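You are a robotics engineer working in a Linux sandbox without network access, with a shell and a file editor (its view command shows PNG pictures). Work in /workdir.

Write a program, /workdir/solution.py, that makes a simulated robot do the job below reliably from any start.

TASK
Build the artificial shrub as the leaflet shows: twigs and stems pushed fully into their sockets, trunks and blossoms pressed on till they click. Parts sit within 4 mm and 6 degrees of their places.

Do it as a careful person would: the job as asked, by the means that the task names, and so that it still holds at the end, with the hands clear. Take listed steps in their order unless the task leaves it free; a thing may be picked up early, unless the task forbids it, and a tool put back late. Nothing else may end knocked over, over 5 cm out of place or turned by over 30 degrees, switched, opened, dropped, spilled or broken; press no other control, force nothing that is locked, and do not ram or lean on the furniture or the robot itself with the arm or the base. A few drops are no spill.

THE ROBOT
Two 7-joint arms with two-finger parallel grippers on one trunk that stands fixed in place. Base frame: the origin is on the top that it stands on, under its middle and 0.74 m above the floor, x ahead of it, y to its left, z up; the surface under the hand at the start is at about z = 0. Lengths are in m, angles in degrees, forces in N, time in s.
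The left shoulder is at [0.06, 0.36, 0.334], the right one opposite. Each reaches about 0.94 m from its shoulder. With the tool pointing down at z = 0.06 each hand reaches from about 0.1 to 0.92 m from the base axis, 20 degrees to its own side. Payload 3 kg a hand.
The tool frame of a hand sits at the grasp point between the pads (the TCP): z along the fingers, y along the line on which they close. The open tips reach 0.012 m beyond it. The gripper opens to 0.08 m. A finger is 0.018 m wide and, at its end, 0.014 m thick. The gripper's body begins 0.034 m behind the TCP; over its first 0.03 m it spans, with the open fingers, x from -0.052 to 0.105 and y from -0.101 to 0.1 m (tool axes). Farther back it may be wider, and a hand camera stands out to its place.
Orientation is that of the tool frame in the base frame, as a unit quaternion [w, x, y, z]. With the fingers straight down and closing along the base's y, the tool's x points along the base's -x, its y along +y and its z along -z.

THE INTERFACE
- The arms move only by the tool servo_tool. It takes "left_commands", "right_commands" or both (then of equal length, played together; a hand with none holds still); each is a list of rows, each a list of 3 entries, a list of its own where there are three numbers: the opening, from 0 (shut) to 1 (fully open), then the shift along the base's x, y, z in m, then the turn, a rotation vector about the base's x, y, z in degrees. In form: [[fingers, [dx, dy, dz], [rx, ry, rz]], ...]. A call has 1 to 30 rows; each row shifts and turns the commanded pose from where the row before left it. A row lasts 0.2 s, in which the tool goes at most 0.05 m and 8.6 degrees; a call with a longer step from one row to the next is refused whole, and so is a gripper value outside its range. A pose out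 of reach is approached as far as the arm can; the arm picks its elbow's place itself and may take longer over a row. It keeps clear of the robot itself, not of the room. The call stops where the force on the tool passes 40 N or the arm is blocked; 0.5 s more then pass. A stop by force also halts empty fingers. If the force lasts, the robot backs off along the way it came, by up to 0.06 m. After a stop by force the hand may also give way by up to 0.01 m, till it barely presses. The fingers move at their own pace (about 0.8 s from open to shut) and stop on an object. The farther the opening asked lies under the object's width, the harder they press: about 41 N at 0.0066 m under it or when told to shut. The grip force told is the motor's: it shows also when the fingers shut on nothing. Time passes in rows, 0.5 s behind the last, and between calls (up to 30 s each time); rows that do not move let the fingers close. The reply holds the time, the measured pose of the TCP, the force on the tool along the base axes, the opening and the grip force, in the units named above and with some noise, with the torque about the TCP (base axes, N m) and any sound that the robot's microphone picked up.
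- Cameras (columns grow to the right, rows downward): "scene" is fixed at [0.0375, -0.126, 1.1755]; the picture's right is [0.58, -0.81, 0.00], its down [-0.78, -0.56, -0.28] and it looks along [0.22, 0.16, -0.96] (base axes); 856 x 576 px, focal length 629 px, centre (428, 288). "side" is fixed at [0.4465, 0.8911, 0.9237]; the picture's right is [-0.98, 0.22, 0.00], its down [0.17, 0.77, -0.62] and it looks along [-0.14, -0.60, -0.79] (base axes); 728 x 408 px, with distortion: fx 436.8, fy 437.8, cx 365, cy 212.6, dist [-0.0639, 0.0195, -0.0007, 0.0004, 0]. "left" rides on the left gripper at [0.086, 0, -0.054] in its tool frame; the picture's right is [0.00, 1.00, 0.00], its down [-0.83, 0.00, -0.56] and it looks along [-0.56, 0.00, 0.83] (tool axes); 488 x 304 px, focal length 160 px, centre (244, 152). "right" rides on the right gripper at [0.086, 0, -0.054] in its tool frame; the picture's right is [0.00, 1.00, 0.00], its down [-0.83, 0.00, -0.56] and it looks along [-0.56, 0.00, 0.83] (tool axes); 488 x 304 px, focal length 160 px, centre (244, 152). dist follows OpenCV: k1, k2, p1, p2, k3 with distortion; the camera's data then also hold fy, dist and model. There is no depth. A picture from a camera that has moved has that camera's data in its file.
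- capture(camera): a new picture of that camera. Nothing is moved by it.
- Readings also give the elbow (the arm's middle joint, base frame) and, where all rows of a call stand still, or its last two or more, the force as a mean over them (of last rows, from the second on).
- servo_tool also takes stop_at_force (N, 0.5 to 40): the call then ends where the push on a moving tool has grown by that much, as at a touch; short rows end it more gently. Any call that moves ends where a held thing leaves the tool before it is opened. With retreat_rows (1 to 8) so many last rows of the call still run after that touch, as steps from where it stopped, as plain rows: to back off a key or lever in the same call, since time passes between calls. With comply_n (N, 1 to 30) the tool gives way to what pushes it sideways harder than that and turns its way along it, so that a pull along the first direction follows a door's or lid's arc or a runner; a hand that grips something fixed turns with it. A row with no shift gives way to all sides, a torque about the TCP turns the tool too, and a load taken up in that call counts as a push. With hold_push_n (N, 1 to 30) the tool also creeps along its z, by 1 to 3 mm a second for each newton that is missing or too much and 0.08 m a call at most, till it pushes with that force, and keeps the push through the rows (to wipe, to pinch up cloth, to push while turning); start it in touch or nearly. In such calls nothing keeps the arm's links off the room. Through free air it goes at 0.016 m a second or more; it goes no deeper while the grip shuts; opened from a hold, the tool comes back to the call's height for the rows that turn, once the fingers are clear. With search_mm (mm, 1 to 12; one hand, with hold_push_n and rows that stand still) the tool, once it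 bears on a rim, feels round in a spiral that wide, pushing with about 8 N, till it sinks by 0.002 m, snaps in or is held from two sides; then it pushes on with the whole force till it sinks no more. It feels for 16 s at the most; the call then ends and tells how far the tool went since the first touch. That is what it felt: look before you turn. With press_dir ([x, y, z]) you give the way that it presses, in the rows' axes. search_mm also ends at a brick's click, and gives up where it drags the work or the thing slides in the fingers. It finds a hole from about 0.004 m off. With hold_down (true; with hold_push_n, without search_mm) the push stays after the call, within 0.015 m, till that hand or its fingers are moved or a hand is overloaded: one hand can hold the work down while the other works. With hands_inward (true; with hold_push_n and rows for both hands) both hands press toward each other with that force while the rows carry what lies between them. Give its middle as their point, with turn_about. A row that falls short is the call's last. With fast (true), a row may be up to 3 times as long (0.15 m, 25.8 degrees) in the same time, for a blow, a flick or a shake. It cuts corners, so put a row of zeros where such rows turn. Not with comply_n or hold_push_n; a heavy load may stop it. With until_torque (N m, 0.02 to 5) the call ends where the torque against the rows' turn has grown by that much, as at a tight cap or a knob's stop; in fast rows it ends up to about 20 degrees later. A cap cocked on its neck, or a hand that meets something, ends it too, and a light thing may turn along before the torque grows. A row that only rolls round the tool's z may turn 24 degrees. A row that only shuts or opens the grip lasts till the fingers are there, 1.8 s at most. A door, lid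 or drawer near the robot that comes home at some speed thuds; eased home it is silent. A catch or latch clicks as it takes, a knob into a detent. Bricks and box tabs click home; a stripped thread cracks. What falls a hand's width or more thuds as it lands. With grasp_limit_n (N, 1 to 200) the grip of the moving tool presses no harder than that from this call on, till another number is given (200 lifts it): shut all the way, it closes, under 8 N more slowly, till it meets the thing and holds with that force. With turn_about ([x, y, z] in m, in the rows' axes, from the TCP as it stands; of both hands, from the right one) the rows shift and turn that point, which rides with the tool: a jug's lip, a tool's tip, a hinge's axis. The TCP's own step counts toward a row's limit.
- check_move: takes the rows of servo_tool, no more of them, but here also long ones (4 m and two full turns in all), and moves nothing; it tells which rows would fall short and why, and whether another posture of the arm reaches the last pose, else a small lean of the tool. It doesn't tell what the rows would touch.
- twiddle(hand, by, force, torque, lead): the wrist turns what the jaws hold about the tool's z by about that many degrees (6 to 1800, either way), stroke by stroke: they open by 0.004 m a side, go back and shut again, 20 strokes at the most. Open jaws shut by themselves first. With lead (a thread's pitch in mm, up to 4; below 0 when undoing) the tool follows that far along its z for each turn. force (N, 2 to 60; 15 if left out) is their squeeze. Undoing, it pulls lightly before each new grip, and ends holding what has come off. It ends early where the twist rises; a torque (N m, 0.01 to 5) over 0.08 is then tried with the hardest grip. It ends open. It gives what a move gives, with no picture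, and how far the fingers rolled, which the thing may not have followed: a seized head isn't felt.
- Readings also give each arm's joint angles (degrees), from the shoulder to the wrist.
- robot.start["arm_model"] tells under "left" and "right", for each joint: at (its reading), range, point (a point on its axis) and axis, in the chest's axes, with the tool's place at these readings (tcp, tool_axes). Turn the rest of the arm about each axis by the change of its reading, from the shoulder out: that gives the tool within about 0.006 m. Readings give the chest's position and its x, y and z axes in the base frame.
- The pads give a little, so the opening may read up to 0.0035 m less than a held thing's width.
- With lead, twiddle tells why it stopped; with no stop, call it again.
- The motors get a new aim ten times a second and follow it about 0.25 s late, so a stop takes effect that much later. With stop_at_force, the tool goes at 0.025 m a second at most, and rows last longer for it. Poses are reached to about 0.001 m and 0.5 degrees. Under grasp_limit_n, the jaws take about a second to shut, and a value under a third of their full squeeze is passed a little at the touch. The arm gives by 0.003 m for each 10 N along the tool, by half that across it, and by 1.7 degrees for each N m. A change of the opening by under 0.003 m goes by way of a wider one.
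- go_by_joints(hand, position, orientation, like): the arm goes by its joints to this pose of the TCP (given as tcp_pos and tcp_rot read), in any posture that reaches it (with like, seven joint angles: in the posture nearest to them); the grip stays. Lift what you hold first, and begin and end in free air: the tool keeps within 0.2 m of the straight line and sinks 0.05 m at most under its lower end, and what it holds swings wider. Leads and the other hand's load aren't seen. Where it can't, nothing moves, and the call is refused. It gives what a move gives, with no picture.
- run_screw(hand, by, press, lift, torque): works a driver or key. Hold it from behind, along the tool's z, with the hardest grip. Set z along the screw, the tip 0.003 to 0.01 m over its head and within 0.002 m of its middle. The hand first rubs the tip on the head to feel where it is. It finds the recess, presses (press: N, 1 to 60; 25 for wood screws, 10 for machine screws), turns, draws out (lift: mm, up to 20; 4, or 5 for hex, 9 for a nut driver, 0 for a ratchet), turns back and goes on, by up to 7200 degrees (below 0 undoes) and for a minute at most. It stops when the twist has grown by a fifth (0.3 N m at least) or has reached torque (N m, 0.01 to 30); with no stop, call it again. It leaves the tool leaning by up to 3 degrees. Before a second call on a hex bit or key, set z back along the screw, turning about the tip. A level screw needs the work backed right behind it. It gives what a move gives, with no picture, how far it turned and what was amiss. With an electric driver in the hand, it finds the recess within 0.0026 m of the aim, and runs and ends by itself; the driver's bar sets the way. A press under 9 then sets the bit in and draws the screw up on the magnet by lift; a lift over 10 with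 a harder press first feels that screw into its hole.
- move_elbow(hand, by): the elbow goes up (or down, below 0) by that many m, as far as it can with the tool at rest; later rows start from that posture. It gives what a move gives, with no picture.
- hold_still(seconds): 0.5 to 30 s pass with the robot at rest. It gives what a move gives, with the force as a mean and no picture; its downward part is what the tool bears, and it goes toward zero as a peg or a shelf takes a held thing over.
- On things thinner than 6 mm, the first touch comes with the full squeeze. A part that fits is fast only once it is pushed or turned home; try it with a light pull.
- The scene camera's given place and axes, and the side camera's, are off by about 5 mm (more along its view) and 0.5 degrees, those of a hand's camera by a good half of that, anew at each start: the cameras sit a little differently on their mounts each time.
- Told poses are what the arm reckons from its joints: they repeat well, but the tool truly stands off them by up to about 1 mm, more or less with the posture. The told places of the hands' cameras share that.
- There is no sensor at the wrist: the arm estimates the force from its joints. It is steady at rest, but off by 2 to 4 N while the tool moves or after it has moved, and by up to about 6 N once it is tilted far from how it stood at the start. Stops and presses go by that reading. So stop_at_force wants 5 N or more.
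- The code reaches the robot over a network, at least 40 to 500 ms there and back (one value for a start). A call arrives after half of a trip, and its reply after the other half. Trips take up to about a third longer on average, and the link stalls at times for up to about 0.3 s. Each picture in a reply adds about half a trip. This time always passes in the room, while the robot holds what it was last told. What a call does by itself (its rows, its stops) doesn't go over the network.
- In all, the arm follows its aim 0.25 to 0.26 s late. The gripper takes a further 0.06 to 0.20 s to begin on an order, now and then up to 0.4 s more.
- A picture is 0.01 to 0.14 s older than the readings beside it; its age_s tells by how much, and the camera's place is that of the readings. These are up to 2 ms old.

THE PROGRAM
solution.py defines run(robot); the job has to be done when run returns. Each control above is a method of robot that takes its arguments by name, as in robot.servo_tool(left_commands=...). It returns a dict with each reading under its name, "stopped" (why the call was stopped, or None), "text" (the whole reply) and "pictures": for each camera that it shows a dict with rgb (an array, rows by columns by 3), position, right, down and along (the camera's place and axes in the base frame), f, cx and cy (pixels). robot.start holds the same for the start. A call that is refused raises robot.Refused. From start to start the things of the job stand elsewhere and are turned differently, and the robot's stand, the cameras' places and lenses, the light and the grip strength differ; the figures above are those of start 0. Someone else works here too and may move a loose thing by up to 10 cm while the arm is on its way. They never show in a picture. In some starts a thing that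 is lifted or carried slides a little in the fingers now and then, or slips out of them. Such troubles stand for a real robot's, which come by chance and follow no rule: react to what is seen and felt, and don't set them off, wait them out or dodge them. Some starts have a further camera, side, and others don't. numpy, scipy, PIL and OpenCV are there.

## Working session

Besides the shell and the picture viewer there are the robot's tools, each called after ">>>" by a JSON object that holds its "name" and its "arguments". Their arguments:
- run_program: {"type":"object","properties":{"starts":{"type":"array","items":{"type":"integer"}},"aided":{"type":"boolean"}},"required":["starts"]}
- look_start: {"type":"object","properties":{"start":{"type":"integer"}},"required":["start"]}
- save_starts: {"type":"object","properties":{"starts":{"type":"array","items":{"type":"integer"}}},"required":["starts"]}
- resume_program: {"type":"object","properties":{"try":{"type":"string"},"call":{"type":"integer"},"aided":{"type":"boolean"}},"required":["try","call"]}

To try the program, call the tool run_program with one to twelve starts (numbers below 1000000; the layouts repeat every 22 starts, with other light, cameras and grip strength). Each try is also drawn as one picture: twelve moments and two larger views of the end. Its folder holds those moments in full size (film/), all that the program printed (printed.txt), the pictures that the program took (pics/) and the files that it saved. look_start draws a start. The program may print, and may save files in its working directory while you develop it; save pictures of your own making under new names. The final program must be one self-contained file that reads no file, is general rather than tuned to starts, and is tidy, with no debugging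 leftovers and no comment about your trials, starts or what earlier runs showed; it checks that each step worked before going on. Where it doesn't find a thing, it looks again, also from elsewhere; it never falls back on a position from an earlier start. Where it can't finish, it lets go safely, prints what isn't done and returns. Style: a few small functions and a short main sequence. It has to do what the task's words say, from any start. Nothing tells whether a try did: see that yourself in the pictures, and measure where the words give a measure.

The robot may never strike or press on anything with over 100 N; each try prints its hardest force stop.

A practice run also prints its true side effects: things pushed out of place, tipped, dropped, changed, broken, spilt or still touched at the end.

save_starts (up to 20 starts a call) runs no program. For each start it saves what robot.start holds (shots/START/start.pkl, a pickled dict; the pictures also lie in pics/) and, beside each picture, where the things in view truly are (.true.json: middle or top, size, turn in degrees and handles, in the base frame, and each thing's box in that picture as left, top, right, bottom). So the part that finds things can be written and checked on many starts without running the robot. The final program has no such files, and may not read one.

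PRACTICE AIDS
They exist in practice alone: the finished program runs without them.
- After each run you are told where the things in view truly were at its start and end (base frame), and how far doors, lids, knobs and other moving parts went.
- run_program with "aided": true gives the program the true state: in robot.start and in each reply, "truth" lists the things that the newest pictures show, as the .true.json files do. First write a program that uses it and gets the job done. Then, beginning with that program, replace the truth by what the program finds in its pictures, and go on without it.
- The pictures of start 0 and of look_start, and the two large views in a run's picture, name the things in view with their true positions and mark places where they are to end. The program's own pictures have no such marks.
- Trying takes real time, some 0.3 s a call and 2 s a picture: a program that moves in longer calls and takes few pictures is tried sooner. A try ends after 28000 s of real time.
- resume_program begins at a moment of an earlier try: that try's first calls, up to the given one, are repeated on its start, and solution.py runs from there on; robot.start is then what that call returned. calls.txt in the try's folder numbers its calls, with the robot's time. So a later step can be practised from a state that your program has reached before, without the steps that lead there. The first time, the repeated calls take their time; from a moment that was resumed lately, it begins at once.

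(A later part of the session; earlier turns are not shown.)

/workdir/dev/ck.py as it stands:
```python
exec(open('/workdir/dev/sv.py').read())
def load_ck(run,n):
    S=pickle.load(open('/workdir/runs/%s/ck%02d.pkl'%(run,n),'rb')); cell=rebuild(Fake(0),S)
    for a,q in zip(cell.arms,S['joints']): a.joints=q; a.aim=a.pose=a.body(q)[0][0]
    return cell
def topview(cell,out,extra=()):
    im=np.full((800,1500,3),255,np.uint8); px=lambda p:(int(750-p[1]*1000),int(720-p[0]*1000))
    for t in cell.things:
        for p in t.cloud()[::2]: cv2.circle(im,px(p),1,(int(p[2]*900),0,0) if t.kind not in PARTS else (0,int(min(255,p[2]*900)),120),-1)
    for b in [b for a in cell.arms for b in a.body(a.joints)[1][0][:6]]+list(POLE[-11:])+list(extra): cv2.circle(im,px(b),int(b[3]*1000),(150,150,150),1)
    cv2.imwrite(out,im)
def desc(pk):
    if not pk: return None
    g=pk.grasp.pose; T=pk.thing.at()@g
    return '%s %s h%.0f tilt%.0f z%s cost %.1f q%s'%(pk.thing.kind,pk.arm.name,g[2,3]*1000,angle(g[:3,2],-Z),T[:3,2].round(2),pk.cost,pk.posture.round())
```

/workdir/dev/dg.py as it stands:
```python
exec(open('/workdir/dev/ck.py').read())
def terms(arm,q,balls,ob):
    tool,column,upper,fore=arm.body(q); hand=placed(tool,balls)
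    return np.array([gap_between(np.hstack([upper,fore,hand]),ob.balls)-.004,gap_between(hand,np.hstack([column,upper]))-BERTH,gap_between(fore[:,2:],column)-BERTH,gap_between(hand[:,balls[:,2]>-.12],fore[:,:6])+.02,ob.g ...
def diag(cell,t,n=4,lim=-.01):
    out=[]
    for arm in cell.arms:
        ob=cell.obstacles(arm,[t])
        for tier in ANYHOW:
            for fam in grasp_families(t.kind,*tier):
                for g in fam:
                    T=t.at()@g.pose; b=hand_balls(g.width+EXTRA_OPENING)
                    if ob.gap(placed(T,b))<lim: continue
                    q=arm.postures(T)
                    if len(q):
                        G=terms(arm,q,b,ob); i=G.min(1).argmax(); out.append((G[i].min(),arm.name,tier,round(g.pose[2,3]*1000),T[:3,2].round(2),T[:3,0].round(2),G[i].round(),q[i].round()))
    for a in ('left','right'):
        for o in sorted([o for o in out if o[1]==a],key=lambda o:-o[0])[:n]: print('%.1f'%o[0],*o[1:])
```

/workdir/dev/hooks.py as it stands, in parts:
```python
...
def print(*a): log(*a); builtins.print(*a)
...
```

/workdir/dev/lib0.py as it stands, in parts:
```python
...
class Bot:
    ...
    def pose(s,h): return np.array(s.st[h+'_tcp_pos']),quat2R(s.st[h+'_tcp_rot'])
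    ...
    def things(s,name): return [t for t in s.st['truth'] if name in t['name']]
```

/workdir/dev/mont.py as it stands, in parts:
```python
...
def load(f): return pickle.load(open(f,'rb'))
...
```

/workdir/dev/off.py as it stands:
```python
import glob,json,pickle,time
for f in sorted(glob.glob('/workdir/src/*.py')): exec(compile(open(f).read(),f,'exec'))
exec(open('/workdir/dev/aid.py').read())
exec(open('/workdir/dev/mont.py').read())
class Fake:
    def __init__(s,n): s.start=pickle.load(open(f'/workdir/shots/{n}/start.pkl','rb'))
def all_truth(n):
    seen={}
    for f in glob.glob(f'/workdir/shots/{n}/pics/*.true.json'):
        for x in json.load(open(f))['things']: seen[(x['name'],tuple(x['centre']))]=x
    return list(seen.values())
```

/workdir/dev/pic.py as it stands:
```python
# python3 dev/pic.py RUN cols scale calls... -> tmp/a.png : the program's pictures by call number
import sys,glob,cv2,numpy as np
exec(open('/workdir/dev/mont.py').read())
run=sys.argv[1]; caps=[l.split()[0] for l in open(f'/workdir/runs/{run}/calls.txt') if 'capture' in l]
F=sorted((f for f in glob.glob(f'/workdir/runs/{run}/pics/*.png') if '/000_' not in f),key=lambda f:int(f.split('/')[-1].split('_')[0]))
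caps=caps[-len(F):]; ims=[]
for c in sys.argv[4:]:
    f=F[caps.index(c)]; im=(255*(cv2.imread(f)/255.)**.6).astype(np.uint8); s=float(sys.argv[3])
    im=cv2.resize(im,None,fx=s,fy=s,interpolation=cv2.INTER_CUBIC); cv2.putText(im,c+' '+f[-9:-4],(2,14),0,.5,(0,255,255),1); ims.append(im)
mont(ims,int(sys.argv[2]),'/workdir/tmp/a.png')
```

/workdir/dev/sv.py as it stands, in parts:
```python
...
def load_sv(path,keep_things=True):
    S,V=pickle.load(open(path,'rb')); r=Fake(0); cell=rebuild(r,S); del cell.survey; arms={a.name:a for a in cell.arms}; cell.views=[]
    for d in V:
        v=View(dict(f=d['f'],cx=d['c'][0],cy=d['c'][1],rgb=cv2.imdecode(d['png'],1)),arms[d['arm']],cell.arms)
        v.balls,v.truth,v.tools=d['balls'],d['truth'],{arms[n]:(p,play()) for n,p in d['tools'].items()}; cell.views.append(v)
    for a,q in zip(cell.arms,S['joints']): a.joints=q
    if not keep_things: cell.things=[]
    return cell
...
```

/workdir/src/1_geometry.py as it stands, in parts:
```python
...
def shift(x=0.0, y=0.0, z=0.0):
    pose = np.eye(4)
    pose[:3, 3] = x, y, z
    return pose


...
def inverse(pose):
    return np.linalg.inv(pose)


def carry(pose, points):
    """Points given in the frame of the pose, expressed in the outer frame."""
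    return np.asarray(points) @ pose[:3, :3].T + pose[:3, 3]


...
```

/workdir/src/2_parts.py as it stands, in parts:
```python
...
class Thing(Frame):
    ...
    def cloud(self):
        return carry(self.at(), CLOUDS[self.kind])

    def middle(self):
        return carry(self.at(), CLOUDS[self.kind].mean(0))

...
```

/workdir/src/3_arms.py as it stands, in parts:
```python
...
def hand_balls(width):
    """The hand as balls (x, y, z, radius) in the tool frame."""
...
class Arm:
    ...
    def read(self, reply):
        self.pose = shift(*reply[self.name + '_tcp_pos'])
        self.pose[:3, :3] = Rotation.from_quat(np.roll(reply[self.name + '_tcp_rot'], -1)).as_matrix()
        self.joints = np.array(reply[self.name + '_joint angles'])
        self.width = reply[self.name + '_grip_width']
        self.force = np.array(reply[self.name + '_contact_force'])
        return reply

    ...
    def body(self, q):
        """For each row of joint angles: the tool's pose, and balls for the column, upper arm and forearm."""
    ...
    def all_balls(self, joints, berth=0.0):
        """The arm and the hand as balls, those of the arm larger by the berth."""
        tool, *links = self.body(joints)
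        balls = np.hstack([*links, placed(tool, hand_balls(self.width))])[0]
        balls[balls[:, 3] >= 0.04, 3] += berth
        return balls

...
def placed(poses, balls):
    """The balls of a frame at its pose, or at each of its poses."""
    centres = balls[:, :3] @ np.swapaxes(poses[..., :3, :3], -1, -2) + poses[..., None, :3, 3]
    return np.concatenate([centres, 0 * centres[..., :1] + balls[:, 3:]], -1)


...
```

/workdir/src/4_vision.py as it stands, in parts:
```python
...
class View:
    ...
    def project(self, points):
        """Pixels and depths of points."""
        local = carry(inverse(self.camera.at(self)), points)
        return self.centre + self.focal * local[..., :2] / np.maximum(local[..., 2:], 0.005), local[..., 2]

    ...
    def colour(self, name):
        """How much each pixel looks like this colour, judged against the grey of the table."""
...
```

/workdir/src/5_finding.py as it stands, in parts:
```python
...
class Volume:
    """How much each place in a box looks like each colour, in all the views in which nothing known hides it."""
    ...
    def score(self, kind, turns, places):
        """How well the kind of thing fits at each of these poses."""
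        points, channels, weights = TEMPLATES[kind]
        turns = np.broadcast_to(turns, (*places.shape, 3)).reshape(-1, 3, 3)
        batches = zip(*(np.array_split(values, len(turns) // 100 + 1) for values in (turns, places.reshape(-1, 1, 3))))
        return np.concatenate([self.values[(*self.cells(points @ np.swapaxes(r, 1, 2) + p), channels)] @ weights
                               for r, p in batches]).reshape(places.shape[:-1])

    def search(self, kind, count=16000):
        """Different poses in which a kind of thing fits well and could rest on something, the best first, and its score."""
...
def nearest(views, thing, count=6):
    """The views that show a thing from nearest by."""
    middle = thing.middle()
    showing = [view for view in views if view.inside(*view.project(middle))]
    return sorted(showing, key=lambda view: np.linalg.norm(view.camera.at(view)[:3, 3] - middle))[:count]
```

>>> {"name": "resume_program", "arguments": {"try": "044_start76", "call": 174, "aided": true}}

```text
start 76: the program ran to its end; ended at 334 s after 1 calls; force stops 0; side effects: fc twig1 is still touched; picture: runs/049_start76/film.png
truly, at the start (base frame, m): green moss ring middle [0.208, -0.268, 0.008], turned 175.0 degrees; leafy twig middle [0.34, 0.342, 0.076], turned -133.0 degrees; leafy twig middle [0.517, 0.391, 0.076], turned 105.0 degrees; leafy twig middle [0.473, 0.24, 0.086], turned -41.0 degrees; leafy twig middle [0.479, 0.148, 0.086], turned -41.0 degrees; flower stem middle [0.238, -0.361, 0.045], turned -178.0 degrees; flower stem middle [0.497, -0.008, 0.045], turned -104.0 degrees; flower stem middle [0.129, -0.129, 0.045], turned -110.0 degrees; long lower trunk middle [0.179, 0.127, 0.053], turned -79.0 degrees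; short upper trunk middle [0.137, 0.235, 0.04], turned 14.0 degrees; pink camellia blossom middle [0.255, -0.099, 0.015], turned 110.0 degrees; pink camellia blossom middle [0.177, -0.023, 0.015], turned -69.0 degrees; pink camellia blossom middle [0.406, -0.379, 0.015], turned -149.0 degrees; leaflet middle [0.614, -0.304, 0.133], turned -91.0 degrees; twig block middle [0.47, 0.286, 0.013], turned -86.0 degrees; stem block middle [0.36, -0.19, 0.013], turned -90.0 degrees
truly, at the end (base frame, m): green moss ring middle [0.321, 0.05, 0.074], turned 128.0 degrees; leafy twig middle [0.414, 0.356, 0.036], turned -119.0 degrees; leafy twig middle [0.493, 0.082, 0.318], turned 109.0 degrees; leafy twig middle [0.473, 0.241, 0.086], turned -41.0 degrees; leafy twig middle [0.32, 0.136, 0.137], turned 3.0 degrees; flower stem middle [0.238, -0.361, 0.045], turned -178.0 degrees; flower stem middle [0.497, -0.008, 0.045], turned -104.0 degrees; flower stem middle [0.129, -0.129, 0.045], turned -110.0 degrees; long lower trunk middle [0.32, 0.05, 0.111], turned -90.0 degrees; short upper trunk middle [0.137, 0.235, 0.04], turned 14.0 degrees; pink camellia blossom middle [0.177, -0.023, 0.015], turned -69.0 degrees; pink camellia blossom middle [0.406, -0.379, 0.015], turned -149.0 degrees; weighted white planter middle [0.32, 0.05, 0.04], turned -90.0 degrees; twig block middle [0.47, 0.287, 0.013], turned -86.0 degrees
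left [-18.0, 3.9, 48.7, 105.9, 7.8, 83.6, -84.5] [0.5043, 0.0686, 0.3848]
right [-76.9, -20.0, -2.5, 115.0, -0.9, 85.1, 0.8] [0.1382, -0.8002, 0.5006]
leafy twig [0.414, 0.356, 0.036]
leafy twig [0.473, 0.241, 0.086]
```

>>> {"name": "resume_program", "arguments": {"try": "044_start76", "call": 163, "aided": true}}

```text
start 76: the program ran to its end; ended at 315 s after 1 calls; force stops 0; side effects: none; picture: runs/050_start76/film.png
truly, at the start (base frame, m): green moss ring middle [0.208, -0.268, 0.008], turned 175.0 degrees; leafy twig middle [0.34, 0.342, 0.076], turned -133.0 degrees; leafy twig middle [0.517, 0.391, 0.076], turned 105.0 degrees; leafy twig middle [0.473, 0.24, 0.086], turned -41.0 degrees; leafy twig middle [0.479, 0.148, 0.086], turned -41.0 degrees; flower stem middle [0.238, -0.361, 0.045], turned -178.0 degrees; flower stem middle [0.497, -0.008, 0.045], turned -104.0 degrees; flower stem middle [0.129, -0.129, 0.045], turned -110.0 degrees; long lower trunk middle [0.179, 0.127, 0.053], turned -79.0 degrees; short upper trunk middle [0.137, 0.235, 0.04], turned 14.0 degrees; pink camellia blossom middle [0.255, -0.099, 0.015], turned 110.0 degrees; pink camellia blossom middle [0.177, -0.023, 0.015], turned -69.0 degrees; pink camellia blossom middle [0.406, -0.379, 0.015], turned -149.0 degrees; leaflet middle [0.614, -0.304, 0.133], turned -91.0 degrees; twig block middle [0.47, 0.286, 0.013], turned -86.0 degrees; stem block middle [0.36, -0.19, 0.013], turned -90.0 degrees
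truly, at the end (base frame, m): green moss ring middle [0.321, 0.05, 0.074], turned 128.0 degrees; leafy twig middle [0.414, 0.356, 0.036], turned -119.0 degrees; leafy twig middle [0.517, 0.391, 0.076], turned 105.0 degrees; leafy twig middle [0.473, 0.241, 0.086], turned -41.0 degrees; leafy twig middle [0.32, 0.136, 0.137], turned 3.0 degrees; flower stem middle [0.238, -0.361, 0.045], turned -178.0 degrees; flower stem middle [0.497, -0.008, 0.045], turned -104.0 degrees; flower stem middle [0.129, -0.129, 0.045], turned -110.0 degrees; long lower trunk middle [0.32, 0.05, 0.111], turned -90.0 degrees; short upper trunk middle [0.137, 0.235, 0.04], turned 14.0 degrees; pink camellia blossom middle [0.255, -0.099, 0.015], turned 110.0 degrees; pink camellia blossom middle [0.177, -0.023, 0.015], turned -69.0 degrees; pink camellia blossom middle [0.406, -0.379, 0.015], turned -149.0 degrees; twig block middle [0.47, 0.287, 0.013], turned -86.0 degrees; trunk block middle [0.204, 0.282, 0.015], turned -93.0 degrees
left [-112.5, -17.9, 61.8, 152.0, 51.4, 85.3, -52.3] [0.3391, 0.5128, 0.2033]
right [-76.9, -20.0, -2.4, 115.0, -0.9, 85.1, 0.8] [0.1383, -0.8002, 0.5006]
leafy twig [0.414, 0.356, 0.036]
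leafy twig [0.517, 0.391, 0.076]
leafy twig [0.473, 0.241, 0.086]
```

>>> {"name": "resume_program", "arguments": {"try": "044_start76", "call": 162, "aided": true}}

```text
start 76: the program ran to its end; ended at 312 s after 1 calls; force stops 0; side effects: none; picture: runs/051_start76/film.png
truly, at the start (base frame, m): green moss ring middle [0.208, -0.268, 0.008], turned 175.0 degrees; leafy twig middle [0.34, 0.342, 0.076], turned -133.0 degrees; leafy twig middle [0.517, 0.391, 0.076], turned 105.0 degrees; leafy twig middle [0.473, 0.24, 0.086], turned -41.0 degrees; leafy twig middle [0.479, 0.148, 0.086], turned -41.0 degrees; flower stem middle [0.238, -0.361, 0.045], turned -178.0 degrees; flower stem middle [0.497, -0.008, 0.045], turned -104.0 degrees; flower stem middle [0.129, -0.129, 0.045], turned -110.0 degrees; long lower trunk middle [0.179, 0.127, 0.053], turned -79.0 degrees; short upper trunk middle [0.137, 0.235, 0.04], turned 14.0 degrees; pink camellia blossom middle [0.255, -0.099, 0.015], turned 110.0 degrees; pink camellia blossom middle [0.177, -0.023, 0.015], turned -69.0 degrees; pink camellia blossom middle [0.406, -0.379, 0.015], turned -149.0 degrees; leaflet middle [0.614, -0.304, 0.133], turned -91.0 degrees; twig block middle [0.47, 0.286, 0.013], turned -86.0 degrees; stem block middle [0.36, -0.19, 0.013], turned -90.0 degrees
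truly, at the end (base frame, m): green moss ring middle [0.321, 0.05, 0.074], turned 128.0 degrees; leafy twig middle [0.414, 0.356, 0.036], turned -119.0 degrees; leafy twig middle [0.517, 0.391, 0.076], turned 105.0 degrees; leafy twig middle [0.473, 0.241, 0.086], turned -41.0 degrees; leafy twig middle [0.32, 0.136, 0.137], turned 3.0 degrees; flower stem middle [0.238, -0.361, 0.045], turned -178.0 degrees; flower stem middle [0.497, -0.008, 0.045], turned -104.0 degrees; flower stem middle [0.129, -0.129, 0.045], turned -110.0 degrees; long lower trunk middle [0.32, 0.05, 0.111], turned -90.0 degrees; short upper trunk middle [0.137, 0.235, 0.04], turned 14.0 degrees; pink camellia blossom middle [0.255, -0.099, 0.015], turned 110.0 degrees; pink camellia blossom middle [0.177, -0.023, 0.015], turned -69.0 degrees; pink camellia blossom middle [0.406, -0.379, 0.015], turned -149.0 degrees; trunk block middle [0.204, 0.282, 0.015], turned -93.0 degrees; twig block middle [0.47, 0.287, 0.013], turned -86.0 degrees; weighted white planter middle [0.32, 0.05, 0.04], turned -90.0 degrees
left [-113.5, 2.5, 84.9, 158.6, 54.0, 110.0, 3.8] [0.3072, 0.2842, 0.2707]
right [-76.9, -20.0, -2.4, 115.0, -0.9, 85.1, 0.8] [0.1382, -0.8002, 0.5007]
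leafy twig [0.414, 0.356, 0.036]
leafy twig [0.517, 0.391, 0.076]
leafy twig [0.473, 0.241, 0.086]
```

```bash
cd /workdir; export OMP_NUM_THREADS=1 OPENBLAS_NUM_THREADS=1; cat dev/sv.py | head -30; cat > tmp/t1.py <<'E'
exec(open('/workdir/dev/dg.py').read())
cell=load_ck('044_start76',4)
for a in cell.arms: print(a.joints,a.pose[:3,3])
for t in cell.things: print(t.kind,t.at()[:3,3].round(3),t.at()[:3,2].round(2))
E
python3 tmp/t1.py
```

```text
# load a survey dump: cell, views
exec(open('/workdir/dev/off.py').read())
exec(open('/workdir/dev/hooks.py').read())
def log(*a): builtins.print(*a) if VERB else 0
VERB=False
def load_sv(path,keep_things=True):
    S,V=pickle.load(open(path,'rb')); r=Fake(0); cell=rebuild(r,S); del cell.survey; arms={a.name:a for a in cell.arms}; cell.views=[]
    for d in V:
        v=View(dict(f=d['f'],cx=d['c'][0],cy=d['c'][1],rgb=cv2.imdecode(d['png'],1)),arms[d['arm']],cell.arms)
        v.balls,v.truth,v.tools=d['balls'],d['truth'],{arms[n]:(p,play()) for n,p in d['tools'].items()}; cell.views.append(v)
    for a,q in zip(cell.arms,S['joints']): a.joints=q
    if not keep_things: cell.things=[]
    return cell
def truths(cell):
    seen=[]
    for v in cell.views[::-1]:
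        for t in v.truth:
            if t['name'] in KIND2 and not any(s['name']==t['name'] and np.linalg.norm(np.subtract(s['centre'],t['centre']))<.01 for s in seen) and t['centre'][0]<.8: seen.append(t)
    return seen
[-91.3 -15.   79.6 160.6  68.2  95.  -26.5] [0.3308 0.2472 0.1871]
[-77.  -20.   -2.4 115.1  -0.9  85.    0.8] [ 0.138  -0.8002  0.4996]
planter [ 0.321  0.05  -0.   ] [ 0. -0.  1.]
twig [0.34  0.343 0.   ] [-0. -0.  1.]
twig [0.517 0.392 0.   ] [ 0. -0.  1.]
stem [ 0.238 -0.362  0.   ] [0. 0. 1.]
twig [0.321 0.067 0.104] [-0.    0.9   0.43]
twig [0.474 0.24  0.01 ] [0. 0. 1.]
blossom [ 0.406 -0.38   0.   ] [ 0. -0.  1.]
stem [ 0.498 -0.009  0.   ] [-0. -0.  1.]
stem [ 0.128 -0.129  0.   ] [ 0. -0.  1.]
ring [0.321 0.05  0.067] [-0.04 -0.    1.  ]
blossom [ 0.255 -0.099  0.   ] [-0. -0.  1.]
blossom [ 0.177 -0.024 -0.   ] [-0. -0.  1.]
lower [0.321 0.05  0.058] [-0. -0.  1.]
leaflet [ 0.611 -0.304  0.   ] [0. 0. 1.]
stem block [ 0.36  -0.191 -0.   ] [ 0. -0.  1.]
twig block [0.471 0.287 0.   ] [ 0. -0.  1.]
upper [0.137 0.236 0.   ] [-0. -0.  1.]
trunk block [ 0.204  0.282 -0.   ] [ 0. -0.  1.]
```

```bash
cd /workdir; export OMP_NUM_THREADS=1 OPENBLAS_NUM_THREADS=1; sed -n 78,104p runs/044_start76/log.txt | cut -c1-160; sed -n 128,158p runs/044_start76/calls.txt | tr '\n' ';'; cat > tmp/t1.py <<'E'
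exec(open('/workdir/dev/dg.py').read())
cell=load_ck('044_start76',4)
arm=cell.arms[0]; tw=cell.things[1]; P=tw.cloud()
arm.width=.044
def g(q):
    B=arm.all_balls(np.array(q)); d=np.linalg.norm(B[:,None,:3]-P,axis=2).min(1)-B[:,3]; i=d.argmin()
    T=arm.body(q)[0][0]
    return d[i].round(4),carry(inverse(T),B[i,:3]).round(3),B[i,3],T[:3,:3].T.round(2).tolist()
q0=arm.joints; q1=np.array([-113.5, 2.5, 84.9, 158.6, 54.0, 110.0, 3.8])
for s in np.linspace(0,1,6): print(s,*g(q0+(q1-q0)*s))
E
python3 tmp/t1.py
```

```text
 233 #122   ended at -0.1 F 4.1 True
 236 #125     settle lower [0.62]
 236 #125   seated 0.62 [-0.   0.  -0.1  0.2 -0.2  0. ]
 236 #125 CHECKPOINT 3 call 125
 236 #125 PICK twig [0.48  0.149 0.01 ] left tilt -15 h 145 cost 0.6 [0.  0.9 0.5]
 265 #132     settle twig [0.8]
 268 #135     settle twig [0.79]
 270 #136   width 0.0225 F [-0.2  0.2 -0.6]
 274 #139     settle twig [0.69]
 274 #139   in hand [ 0.4 -0.1 -0.4 -0.1 -0.2 -0.4]
 281 #143     settle twig [0.68]
 281 #143   in hand [-0.1  0.2  0.1 -0.1 -0.  -0.6]
 281 #143     settle planter [0.57]
 281 #143   measured 0.64 [-0.1  1.5 50.2] tilt 0.6 grip [-0.   0.1 -0.  -0.2 -0.  -0.6]
 284 #145   measured 0.66 [ 0.2  0.9 32.7] tilt 0.2 grip [-0.   0.1 -0.  -0.1  0.  -0.7]
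 286 #147   measured 0.67 [-0.1  0.2 24.3] tilt 0.1 grip [-0.   0.2 -0.  -0.1  0.  -0.8]
 289 #149     push to 19.8 F -0.0 lag 0.6
 290 #150     push to 17.5 F 0.6 lag 0.3
 292 #151     push to 15.2 F 0.7 lag 0.0
 294 #152     push to 3.2 F -1.3 lag 0.2
 295 #153     push to 1.3 F -1.9 lag -0.2
 296 #154     push to 0.5 F -1.2 lag 0.5
 297 #155     push to -0.5 F 0.8 lag 0.9
 298 #156     push to -0.6 F 6.2 lag 2.3
 298 #156   ended at -0.6 F 7.0 False
 302 #159     settle twig [0.24 0.69]
 302 #159   seated 0.69 [-0.1 -0.1 -0.3  2.5  0.1  6.4]
128 255.6 s go_by_joints;129 259.3 s servo_tool;130 262.3 s go_by_joints;131 264.6 s go_by_joints;132 265.1 s capture;133 266.4 s servo_tool;134 268.2 s servo_tool;135 268.7 s capture;136 270.5 s servo_tool;137 272.3 s servo_tool;138 273.8 s servo_tool;139 274.3 s capture;140 277.2 s go_by_joints;141 279.7 s go_by_joints;142 281.2 s go_by_joints;143 281.7 s capture;144 283.6 s servo_tool;145 284.0 s capture;146 285.7 s servo_tool;147 286.3 s capture;148 288.0 s servo_tool;149 289.4 s servo_tool;150 290.5 s servo_tool;151 291.6 s servo_tool;152 293.6 s servo_tool;153 294.8 s servo_tool;154 296.0 s servo_tool;155 297.1 s servo_tool;156 298.3 s servo_tool;157 300.0 s servo_tool;158 301.8 s servo_tool;0.0 0.0041 [-0.     0.052 -0.063] 0.026 [[-0.69, -0.09, 0.72], [-0.7, 0.33, -0.63], [-0.18, -0.94, -0.29]]
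0.2 0.018 [-0.     0.052 -0.063] 0.026 [[-0.6, -0.05, 0.8], [-0.78, 0.27, -0.56], [-0.19, -0.96, -0.2]]
0.4 0.0278 [-0.038  0.    -0.072] 0.019 [[-0.5, 0.0, 0.87], [-0.85, 0.22, -0.49], [-0.19, -0.98, -0.11]]
0.6000000000000001 0.0319 [-0.038 -0.    -0.072] 0.019 [[-0.4, 0.06, 0.91], [-0.89, 0.18, -0.41], [-0.19, -0.98, -0.02]]
0.8 0.0404 [-0.038 -0.    -0.072] 0.019 [[-0.31, 0.13, 0.94], [-0.93, 0.16, -0.33], [-0.2, -0.98, 0.07]]
1.0 0.0526 [-0.038 -0.    -0.072] 0.019 [[-0.22, 0.2, 0.95], [-0.95, 0.16, -0.25], [-0.2, -0.97, 0.15]]
```

```bash
cd /workdir; export OMP_NUM_THREADS=1 OPENBLAS_NUM_THREADS=1; cat > tmp/t1.py <<'E'
exec(open('/workdir/dev/dg.py').read())
cell=load_ck('044_start76',4)
arm=cell.arms[0]; tw=cell.things[1]; P=tw.cloud(); st=cell.things[4]
T0=shift(.3308,.2472,.1871)@arm.body(arm.joints)[0][0]@shift(); T0=arm.body(arm.joints)[0][0]
def g(T,w=.044):
    B=placed(T,hand_balls(w)); D=np.linalg.norm(B[:,None,:3]-P,axis=2); d=D.min(1)-B[:,3]; i=d.argmin()
    return d[i].round(4),carry(inverse(T),B[i,:3]).round(3),B[i,3],'pt',carry(inverse(T),P[D[i].argmin()]).round(3)
for s in np.linspace(0,.055,12): print('retreat',s.round(3),*g(T0@shift(z=s)))
T1=T0@shift(z=.055)
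for s in np.linspace(0,.05,11): print('run',s.round(3),*g(shift(*s*st.at()[:3,2])@T1))
E
python3 tmp/t1.py; python3 dev/pic.py 044_start76 3 1.2 143 147 159
```

```text
retreat 0.0 0.0041 [-0.     0.052 -0.063] 0.026 pt [-0.03   0.051 -0.067]
retreat 0.005 0.0036 [ 0.     0.05  -0.088] 0.03 pt [-0.03   0.051 -0.072]
retreat 0.01 0.0016 [ 0.     0.05  -0.088] 0.03 pt [-0.03   0.051 -0.077]
retreat 0.015 0.0003 [ 0.     0.05  -0.088] 0.03 pt [-0.03   0.051 -0.082]
retreat 0.02 -0.0002 [ 0.     0.05  -0.088] 0.03 pt [-0.03   0.051 -0.087]
retreat 0.025 0.0001 [ 0.     0.05  -0.088] 0.03 pt [-0.03   0.051 -0.092]
retreat 0.03 0.0013 [ 0.     0.05  -0.088] 0.03 pt [-0.03   0.051 -0.097]
retreat 0.035 0.0031 [ 0.     0.05  -0.088] 0.03 pt [-0.03   0.051 -0.102]
retreat 0.04 0.0056 [ 0.     0.05  -0.088] 0.03 pt [-0.03   0.051 -0.107]
retreat 0.045 0.0075 [ 0.     0.07  -0.125] 0.03 pt [-0.03   0.051 -0.112]
retreat 0.05 0.0062 [ 0.     0.07  -0.125] 0.03 pt [-0.03   0.051 -0.117]
retreat 0.055 0.0054 [ 0.     0.07  -0.125] 0.03 pt [-0.03   0.051 -0.122]
run 0.0 0.0054 [ 0.     0.07  -0.125] 0.03 pt [-0.03   0.051 -0.122]
run 0.005 0.0072 [ 0.     0.07  -0.125] 0.03 pt [-0.031  0.051 -0.118]
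run 0.01 0.0095 [-0.     0.07  -0.125] 0.03 pt [-0.032  0.051 -0.113]
run 0.015 0.0088 [ 0.     0.05  -0.088] 0.03 pt [-0.033  0.05  -0.108]
run 0.02 0.0076 [ 0.     0.05  -0.088] 0.03 pt [-0.034  0.05  -0.103]
run 0.025 0.007 [-0.     0.05  -0.088] 0.03 pt [-0.036  0.05  -0.098]
run 0.03 0.0071 [ 0.     0.05  -0.088] 0.03 pt [-0.037  0.05  -0.093]
run 0.035 0.0079 [ 0.     0.05  -0.088] 0.03 pt [-0.038  0.05  -0.088]
run 0.04 0.0094 [ 0.     0.05  -0.088] 0.03 pt [-0.039  0.05  -0.084]
run 0.045 0.0113 [ 0.     0.05  -0.088] 0.03 pt [-0.04   0.05  -0.079]
run 0.05 0.0138 [ 0.     0.05  -0.088] 0.03 pt [-0.041  0.049 -0.074]
```

```bash
cd /workdir; grep -v "settle\|push to\|measured\|confirm\|  seat " runs/044_start65/log.txt | sed -n '/CHECKPOINT 7/,$p' | cut -c1-170 | head -120
```

```text
 423 #307 CHECKPOINT 7 call 307
 423 #307 PICK upper [0.141 0.097 0.   ] right tilt -15 h 70 cost 0.1 [-0.  0.  1.]
 444 #319   width 0.0151 F [-0.7  0.   0. ]
 446 #322 Setback: the upper is not in the fingers as it was.
 501 #367 SURVEY 2 16 views
 501 #367 Setback: no upper is to be seen.
 584 #410 SURVEY 3 16 views
 584 #410 CHECKPOINT 8 call 410
 584 #410 Setback: no loose upper is to be seen.
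 658 #452 SURVEY 4 16 views
 658 #452 CHECKPOINT 9 call 452
 658 #452 Setback: no loose upper is to be seen.
 734 #490 SURVEY 5 16 views
 734 #490 CHECKPOINT 10 call 490
 734 #490 PICK upper [0.109 0.138 0.011] right tilt 105 h 3 cost 0.4 None
 763 #491   route 78
 773 #499   width 0.0127 F [-0.8  0.4  1.6]
 775 #502 Setback: the upper is not in the fingers as it was.
 777 #503 ASIDE upper [[-0.481, -0.834, -0.27], [0.152, 0.173, 0.029]] 12
 777 #503   route 110
 796 #515   route 90
 858 #564 SURVEY 6 16 views
 858 #564 CHECKPOINT 11 call 564
 858 #564 PICK stem [0.501 0.036 0.   ] left tilt 15 h 81 cost 0.1 None
 881 #576   width 0.0097 F [ 1.  -1.9  1.5]
 883 #579   in hand [ 0.4  0.  -0.3 -0.5 -0.2  0.1]
 883 #579 ASIDE stem [[0.0, -0.0, 1.0], [0.57, 0.019, 0.0]] 12
 892 #586 Setback: the stem is not where it was.
 938 #626 SURVEY 7 16 views
 938 #626 CHECKPOINT 12 call 626
 938 #626 PICK upper [0.152 0.173 0.011] right tilt 90 h 4 cost 0.7 None
 961 #638   width 0.0127 F [-0.1  1.   0.5]
 963 #641   in hand [ 0.2 -0.1 -0.5 -0.3  0.4 -0.1]
 969 #645 Setback: the upper is not in the fingers as it was.
 970 #646 ASIDE upper [[-0.5, 0.866, -0.011], [0.152, 0.165, 0.012]] 12
1037 #698 SURVEY 8 16 views
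1037 #698 CHECKPOINT 13 call 698
1037 #698 PICK upper [0.152 0.166 0.012] right tilt 90 h 4 cost 0.4 None
1057 #707   width 0.0127 F [ 0.2  0.7 -0.9]
1059 #710   in hand [-0.4 -0.6  0.  -0.9 -0.3 -0.8]
1059 #710   route 112
1064 #714 Setback: the upper is not in the fingers as it was.
1066 #715 ASIDE upper [[-0.003, 1.0, -0.004], [0.15, 0.166, 0.011]] 12
1066 #715   route 135
1139 #766 SURVEY 9 16 views
1139 #766 CHECKPOINT 14 call 766
1139 #766 PICK upper [0.151 0.167 0.012] right tilt 90 h 4 cost 0.2 None
1156 #776   width 0.0127 F [-1.3 -0.1 -0.1]
1158 #779   in hand [ 0.5 -0.3  0.  -0.6 -0.6  0.5]
1158 #779   route 62
1164 #782 Setback: the upper is not in the fingers as it was.
1166 #783 ASIDE upper [[-0.497, 0.868, -0.009], [0.152, 0.166, 0.011]] 12
1228 #832 SURVEY 10 16 views
1228 #832 CHECKPOINT 15 call 832
1228 #832 Setback: no upper can be got at.
1284 #875 SURVEY 11 16 views
1284 #875 CHECKPOINT 16 call 875
1284 #875 Setback: no upper can be got at.
1354 #918 SURVEY 12 16 views
1354 #918 CHECKPOINT 17 call 918
1354 #918 Setback: no upper can be got at.
1412 #956 SURVEY 13 16 views
1412 #956 CHECKPOINT 18 call 956
1412 #956 Setback: no upper can be got at.
1458 #995 SURVEY 14 16 views
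1458 #995 CHECKPOINT 19 call 995
1458 #995 Setback: no upper can be got at.
1508 #1035 SURVEY 15 16 views
1508 #1035 CHECKPOINT 20 call 1035
1508 #1035 Setback: no upper can be got at.
1567 #1079 SURVEY 16 16 views
1567 #1079 CHECKPOINT 21 call 1079
1567 #1079 Setback: no upper can be got at.
1577 #1081 Not put on: upper, stem, stem, stem, blossom, blossom, blossom.
```

```bash
cd /workdir; for r in runs/03[6-9]_* runs/04[0-4]_*; do [ -f $r/log.txt ] && grep -H "Setback\|left the tool" $r/log.txt | head -4 | cut -c6-150; done; echo; grep -h "in hand" runs/03[6-9]_*/log.txt runs/044*/log.txt | python3 -c "
import sys,re,numpy as np
A=np.array([[float(x) for x in re.findall(r'-?\d+\.\d*',l.split('in hand')[1])] for l in sys.stdin]); print(len(A)); 
for a in A:
    if np.abs(a[:3]).max()>2.5 or np.abs(a[3:]).max()>4: print(a)"
```

```text
036_start45/log.txt: 740 #570 Setback: the blossom does not go home.
036_start47/log.txt: 173 #105 Setback: the left arm fell short.
036_start47/log.txt: 276 #174 Setback: the left arm fell short.
037_start26/log.txt: 395 #280       reply go_by_joints heard: thud | stopped (left hand): the held thing left the tool; the commanded pose is now
037_start26/log.txt: 395 #280 Setback: the left arm was stopped.
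037_start44/log.txt: 736 #525 Setback: the right arm fell short.
037_start44/log.txt: 805 #575 Setback: no blossom can be got at.
037_start44/log.txt: 896 #632 Setback: the right arm fell short.
037_start44/log.txt: 978 #687 Setback: the right arm fell short.
037_start50/log.txt: 464 #336 Setback: the upper is not where it was.
037_start50/log.txt: 543 #382 Setback: the upper is not where it was.
037_start50/log.txt: 628 #428 Setback: the upper is not where it was.
037_start50/log.txt: 708 #475 Setback: the upper is not where it was.
037_start52/log.txt: 609 #460 Setback: the blossom is not where it was.
037_start54/log.txt: 142 #93 Setback: the ring is not seen in its seat.
037_start54/log.txt: 747 #563 Setback: the blossom is not where it was.
037_start55/log.txt: 572 #463 Setback: the blossom is not where it was.
037_start56/log.txt: 137 #70 Setback: the ring is not where it was.
037_start56/log.txt: 579 #371 Setback: the left arm did not get to its place.
037_start58/log.txt: 627 #422 Setback: the blossom is not where it was.
037_start58/log.txt: 764 #502 Setback: there is no free way for the left arm.
037_start58/log.txt: 892 #579 Setback: there is no free way for the left arm.
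037_start59/log.txt: 623 #513 Setback: no blossom can be got at.
037_start59/log.txt: 683 #559 Setback: no blossom can be got at.
037_start59/log.txt: 736 #600 Setback: no blossom can be got at.
037_start59/log.txt: 788 #640 Setback: no blossom can be got at.
039_start60/log.txt: 590 #410 Setback: the blossom is not where it was.
039_start61/log.txt: 575 #354 Setback: the stem is not where it was.
039_start61/log.txt: 727 #435 Setback: the planter is not where it was.
039_start66/log.txt: 252 #131 Setback: the lower is not where it was.
039_start69/log.txt: 164 #107 Setback: the lower is not in the fingers as it was.
039_start69/log.txt: 165 #108       reply servo_tool stopped in row 1 (right hand): the held thing left the tool; the commanded pose is now the m
039_start73/log.txt: 550 #425 Setback: the stem is not where it was.
039_start78/log.txt: 523 #320 Setback: the fingers did not close on the twig as they should.
039_start78/log.txt: 580 #360 Setback: no twig can be got at.
039_start78/log.txt: 646 #397 Setback: no twig can be got at.
039_start78/log.txt: 708 #435 Setback: no twig can be got at.
039_start80/log.txt: 501 #276 Setback: the fingers did not close on the twig as they should.
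039_start80/log.txt: 981 #555 Setback: there is no free way for the left arm.
042_start78/log.txt: 592 #366 Setback: the twig is not where it was.
042_start78/log.txt: 695 #422 Setback: the planter is not where it was.
042_start78/log.txt: 709 #430 Setback: the twig is not where it was.
044_start100/log.txt: 447 #314 Setback: the twig is not where it was.
044_start102/log.txt: 856 #499 Setback: there is no free way for the left arm.
044_start102/log.txt: 948 #541 Setback: there is no free way for the left arm.
044_start102/log.txt:1032 #583 Setback: there is no free way for the left arm.
044_start65/log.txt: 446 #322 Setback: the upper is not in the fingers as it was.
044_start65/log.txt: 446 #323       reply servo_tool stopped in row 1 (right hand): the held thing left the tool; the commanded pose is now the m
044_start65/log.txt: 501 #367 Setback: no upper is to be seen.
044_start65/log.txt: 584 #410 Setback: no loose upper is to be seen.
044_start68/log.txt: 240 #164 Setback: the stem is not where it was.
044_start68/log.txt: 406 #270 Setback: the stem is not where it was.
044_start72/log.txt: 494 #295 Setback: the twig is not where it was.
044_start75/log.txt: 731 #452 Setback: the stem is not in the fingers as it was.
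044_start76/log.txt: 435 #234 Setback: the twig is not where it was.

1218
[-0.1 -0.3 -0.4  1.6 -3.7 25.3]
[-3.5  0.   1.2  1.1 -5.6 -0.3]
[-0.3  0.   0.   3.  -0.2  8.5]
[-0.4 -0.2 -0.5 -0.9 -2.8  8.2]
[ 2.8  0.2 -3.2  0.1 -4.7  0.6]
[-0.3 -0.1 -0.7 -0.3  1.   4.3]
[ 1.1  0.  -1.2 -2.6  0.1 -7.5]
[ 2.   0.5  0.1  6.4 -0.6 -0.4]
[1.1 0.4 0.9 7.9 1.7 0.3]
[-2.9  0.9  1.5  5.3  2.7  6.3]
[-8.1 -0.   2.9  6.7  1.6 -3.9]
[ 1.  -0.1  1.6 -4.7  0.9  1.5]
[-0.8 -0.4  1.3 -4.8 -1.   1.9]
[3.  0.2 0.8 5.6 0.8 0.7]
[ 0.3 -0.3 -0.6  1.1  1.2 -5. ]
[ 0.1 -0.1 -3.8  0.5 -1.3  0.4]
[ 0.5 -0.5  1.4 -7.3  3.   0.7]
[-1.6  0.2  0.3 -1.7 -3.5  6.4]
[ 1.   0.1 -0.9 -4.2 -0.4 17.1]
[ 6.  -0.6 -1.  -7.5  0.5 -2.1]
[  0.4  -0.3   0.1  -1.   -0.6 -37.9]
[  0.6  -0.2  -0.4  -0.6  -0.1 -10.6]
[ 1.7 -0.4 -2.2 -0.3 -6.2  0.1]
[-5.8  0.3  3.9  2.2  5.3  1.6]
[ 2.8 -0.1 -3.   0.7 -6.4 -0.4]
[-1.  -0.4 -0.3 -1.4 -3.7  7.4]
[ 1.1  0.  -6.5 -1.  -3.5 -1. ]
[ 0.2 -0.  -0.3 -0.2  0.1  8.4]
[  0.1  -0.3   0.6  -4.7  -0.3 -17.7]
[ 0.3 -0.  -0.5  1.3  0.1 -4.3]
[ -5.7  -0.1  -0.6   0.1 -38.7   0. ]
[ 0.1 -0.4  0.5 -4.1 -0.1 -0.5]
[ 4.7 -0.5  0.2 -5.3 -0.3 -0.2]
```

```bash
cd /workdir; export OMP_NUM_THREADS=1 OPENBLAS_NUM_THREADS=1; sed -n '/SURVEY 2/,/SURVEY 5/p' runs/044_start65/log.txt | grep -v "seat\b" | grep -i "upper\|SURVEY" | cut -c1-170; cat > tmp/t2.py <<'E'
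exec(open('/workdir/dev/ck.py').read())
S=pickle.load(open('/workdir/runs/044_start65/ck10.pkl','rb')); T=[l for k,l,*_ in S['things'] if k=='upper'][0]
ims=[]
for n in (2,3,4):
    cell=load_sv('/workdir/runs/044_start65/sv%02d.pkl'%n); th=Thing('upper',T.copy())
    vs=nearest(cell.views,th,8); row=[]
    for v in vs:
        c=v.project(th.middle())[0]; o=np.round(c-30); k=3; M=np.array([[k,0,-k*o[0]],[0,k,-k*o[1]]],float)
        a=cv2.warpAffine((255*(v.image[...,::-1]/255)**.6).astype(np.uint8),M,(180,180),flags=cv2.INTER_CUBIC)
        b=cv2.cvtColor(cv2.warpAffine(np.uint8(255*v.colour('bark')),M,(180,180)),cv2.COLOR_GRAY2BGR)
        row.append(np.vstack([a,b]))
    row+= [np.zeros_like(row[0])]*(8-len(row)); ims.append(np.hstack(row))
    V=Volume(cell.views,cell.things)
    print(n,'score at true',V.score('upper',T[:3,:3],T[:3,3]),'search',V.search('upper')[1],'share',fit(nearest(cell.views,th),[th],cell.things+[th],{th:(4,6)},(4,3,2),False))
cv2.imwrite('/workdir/tmp/a.png',np.vstack(ims))
E
python3 tmp/t2.py
```

```text
 501 #367 SURVEY 2 16 views
 501 #367    confirm upper [0.13 0.17 0.12 0.14 0.15 0.14 0.09 0.07 0.11 0.03 0.11 0.07 0.09 0.11 0.09 0.02 0.02 0.06 0.03 0.01 0.16 0.05 0.06 0.17]
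 501 #367     settle upper [0.12 0.11 0.13 0.06 0.08]
 501 #367    confirm upper [0.16 0.07 0.09 0.15 0.13 0.08 0.11 0.06 0.09 0.06 0.09 0.07 0.07 0.05 0.06 0.06 0.07 0.15 0.04 0.06 0.01 0.01 0.03 0.05]
 501 #367     settle upper [0.14 0.13 0.15 0.12 0.11]
 501 #367    confirm upper [0.14 0.09 0.14 0.11 0.11 0.07 0.1  0.13 0.04 0.13 0.12 0.07 0.07 0.08 0.08 0.05 0.05 0.06 0.02 0.16 0.05 0.14 0.06]
 501 #367     settle upper [0.15 0.16 0.16 0.14 0.19]
 501 #367 Setback: no upper is to be seen.
 584 #410 SURVEY 3 16 views
 584 #410    confirm upper [0.22 0.27 0.04 0.15 0.19 0.15 0.03 0.15 0.07 0.23 0.24 0.08 0.21 0.26 0.13 0.09 0.21 0.21 0.18 0.17 0.04 0.06 0.08 0.11]
 584 #410     settle upper [0.28 0.27 0.27 0.28 0.26]
 584 #410    confirm upper [0.18 0.24 0.13 0.17 0.12 0.08 0.02 0.19 0.09 0.09 0.13 0.08 0.09 0.16 0.21 0.18 0.16 0.04 0.17 0.21 0.16 0.18 0.2 ]
 584 #410     settle upper [0.23 0.25 0.24 0.24 0.21]
 584 #410    confirm upper [0.19 0.2  0.08 0.15 0.15 0.15 0.08 0.12 0.17 0.16 0.16 0.1  0.21 0.09 0.2  0.22 0.16 0.02 0.24 0.06 0.1  0.21 0.05]
 584 #410     settle upper [0.26 0.22 0.24 0.23 0.15]
 584 #410 Setback: no loose upper is to be seen.
 658 #452 SURVEY 4 16 views
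 658 #452    confirm upper [0.17 0.16 0.26 0.2  0.17 0.22 0.05 0.21 0.05 0.26 0.13 0.16 0.06 0.15 0.09 0.15 0.3  0.13 0.05 0.04 0.13 0.16 0.05 0.1 ]
 658 #452     settle upper [0.26 0.32 0.27 0.24 0.3 ]
 658 #452    confirm upper [0.2  0.17 0.16 0.14 0.15 0.16 0.05 0.23 0.05 0.15 0.11 0.16 0.1  0.22 0.07 0.26 0.19 0.14 0.12 0.28 0.13 0.06 0.1 ]
 658 #452     settle upper [0.26 0.29 0.26 0.32 0.2 ]
 658 #452    confirm upper [0.17 0.21 0.06 0.08 0.21 0.16 0.14 0.14 0.17 0.05 0.07 0.05 0.25 0.09 0.09 0.17 0.13 0.17 0.23 0.05 0.14 0.14 0.13 0.03]
 658 #452     settle upper [0.25 0.23 0.27 0.29 0.27]
 658 #452 Setback: no loose upper is to be seen.
 734 #490 SURVEY 5 16 views
2 score at true 0.37171598374843595 search 0.41343676964441933 share 0.7569419310641397
3 score at true 0.353966308136781 search 0.3895233424504606 share 0.7874088700387436
4 score at true 0.23982271825273832 search 0.4015168569485347 share 0.7571571891735058
```

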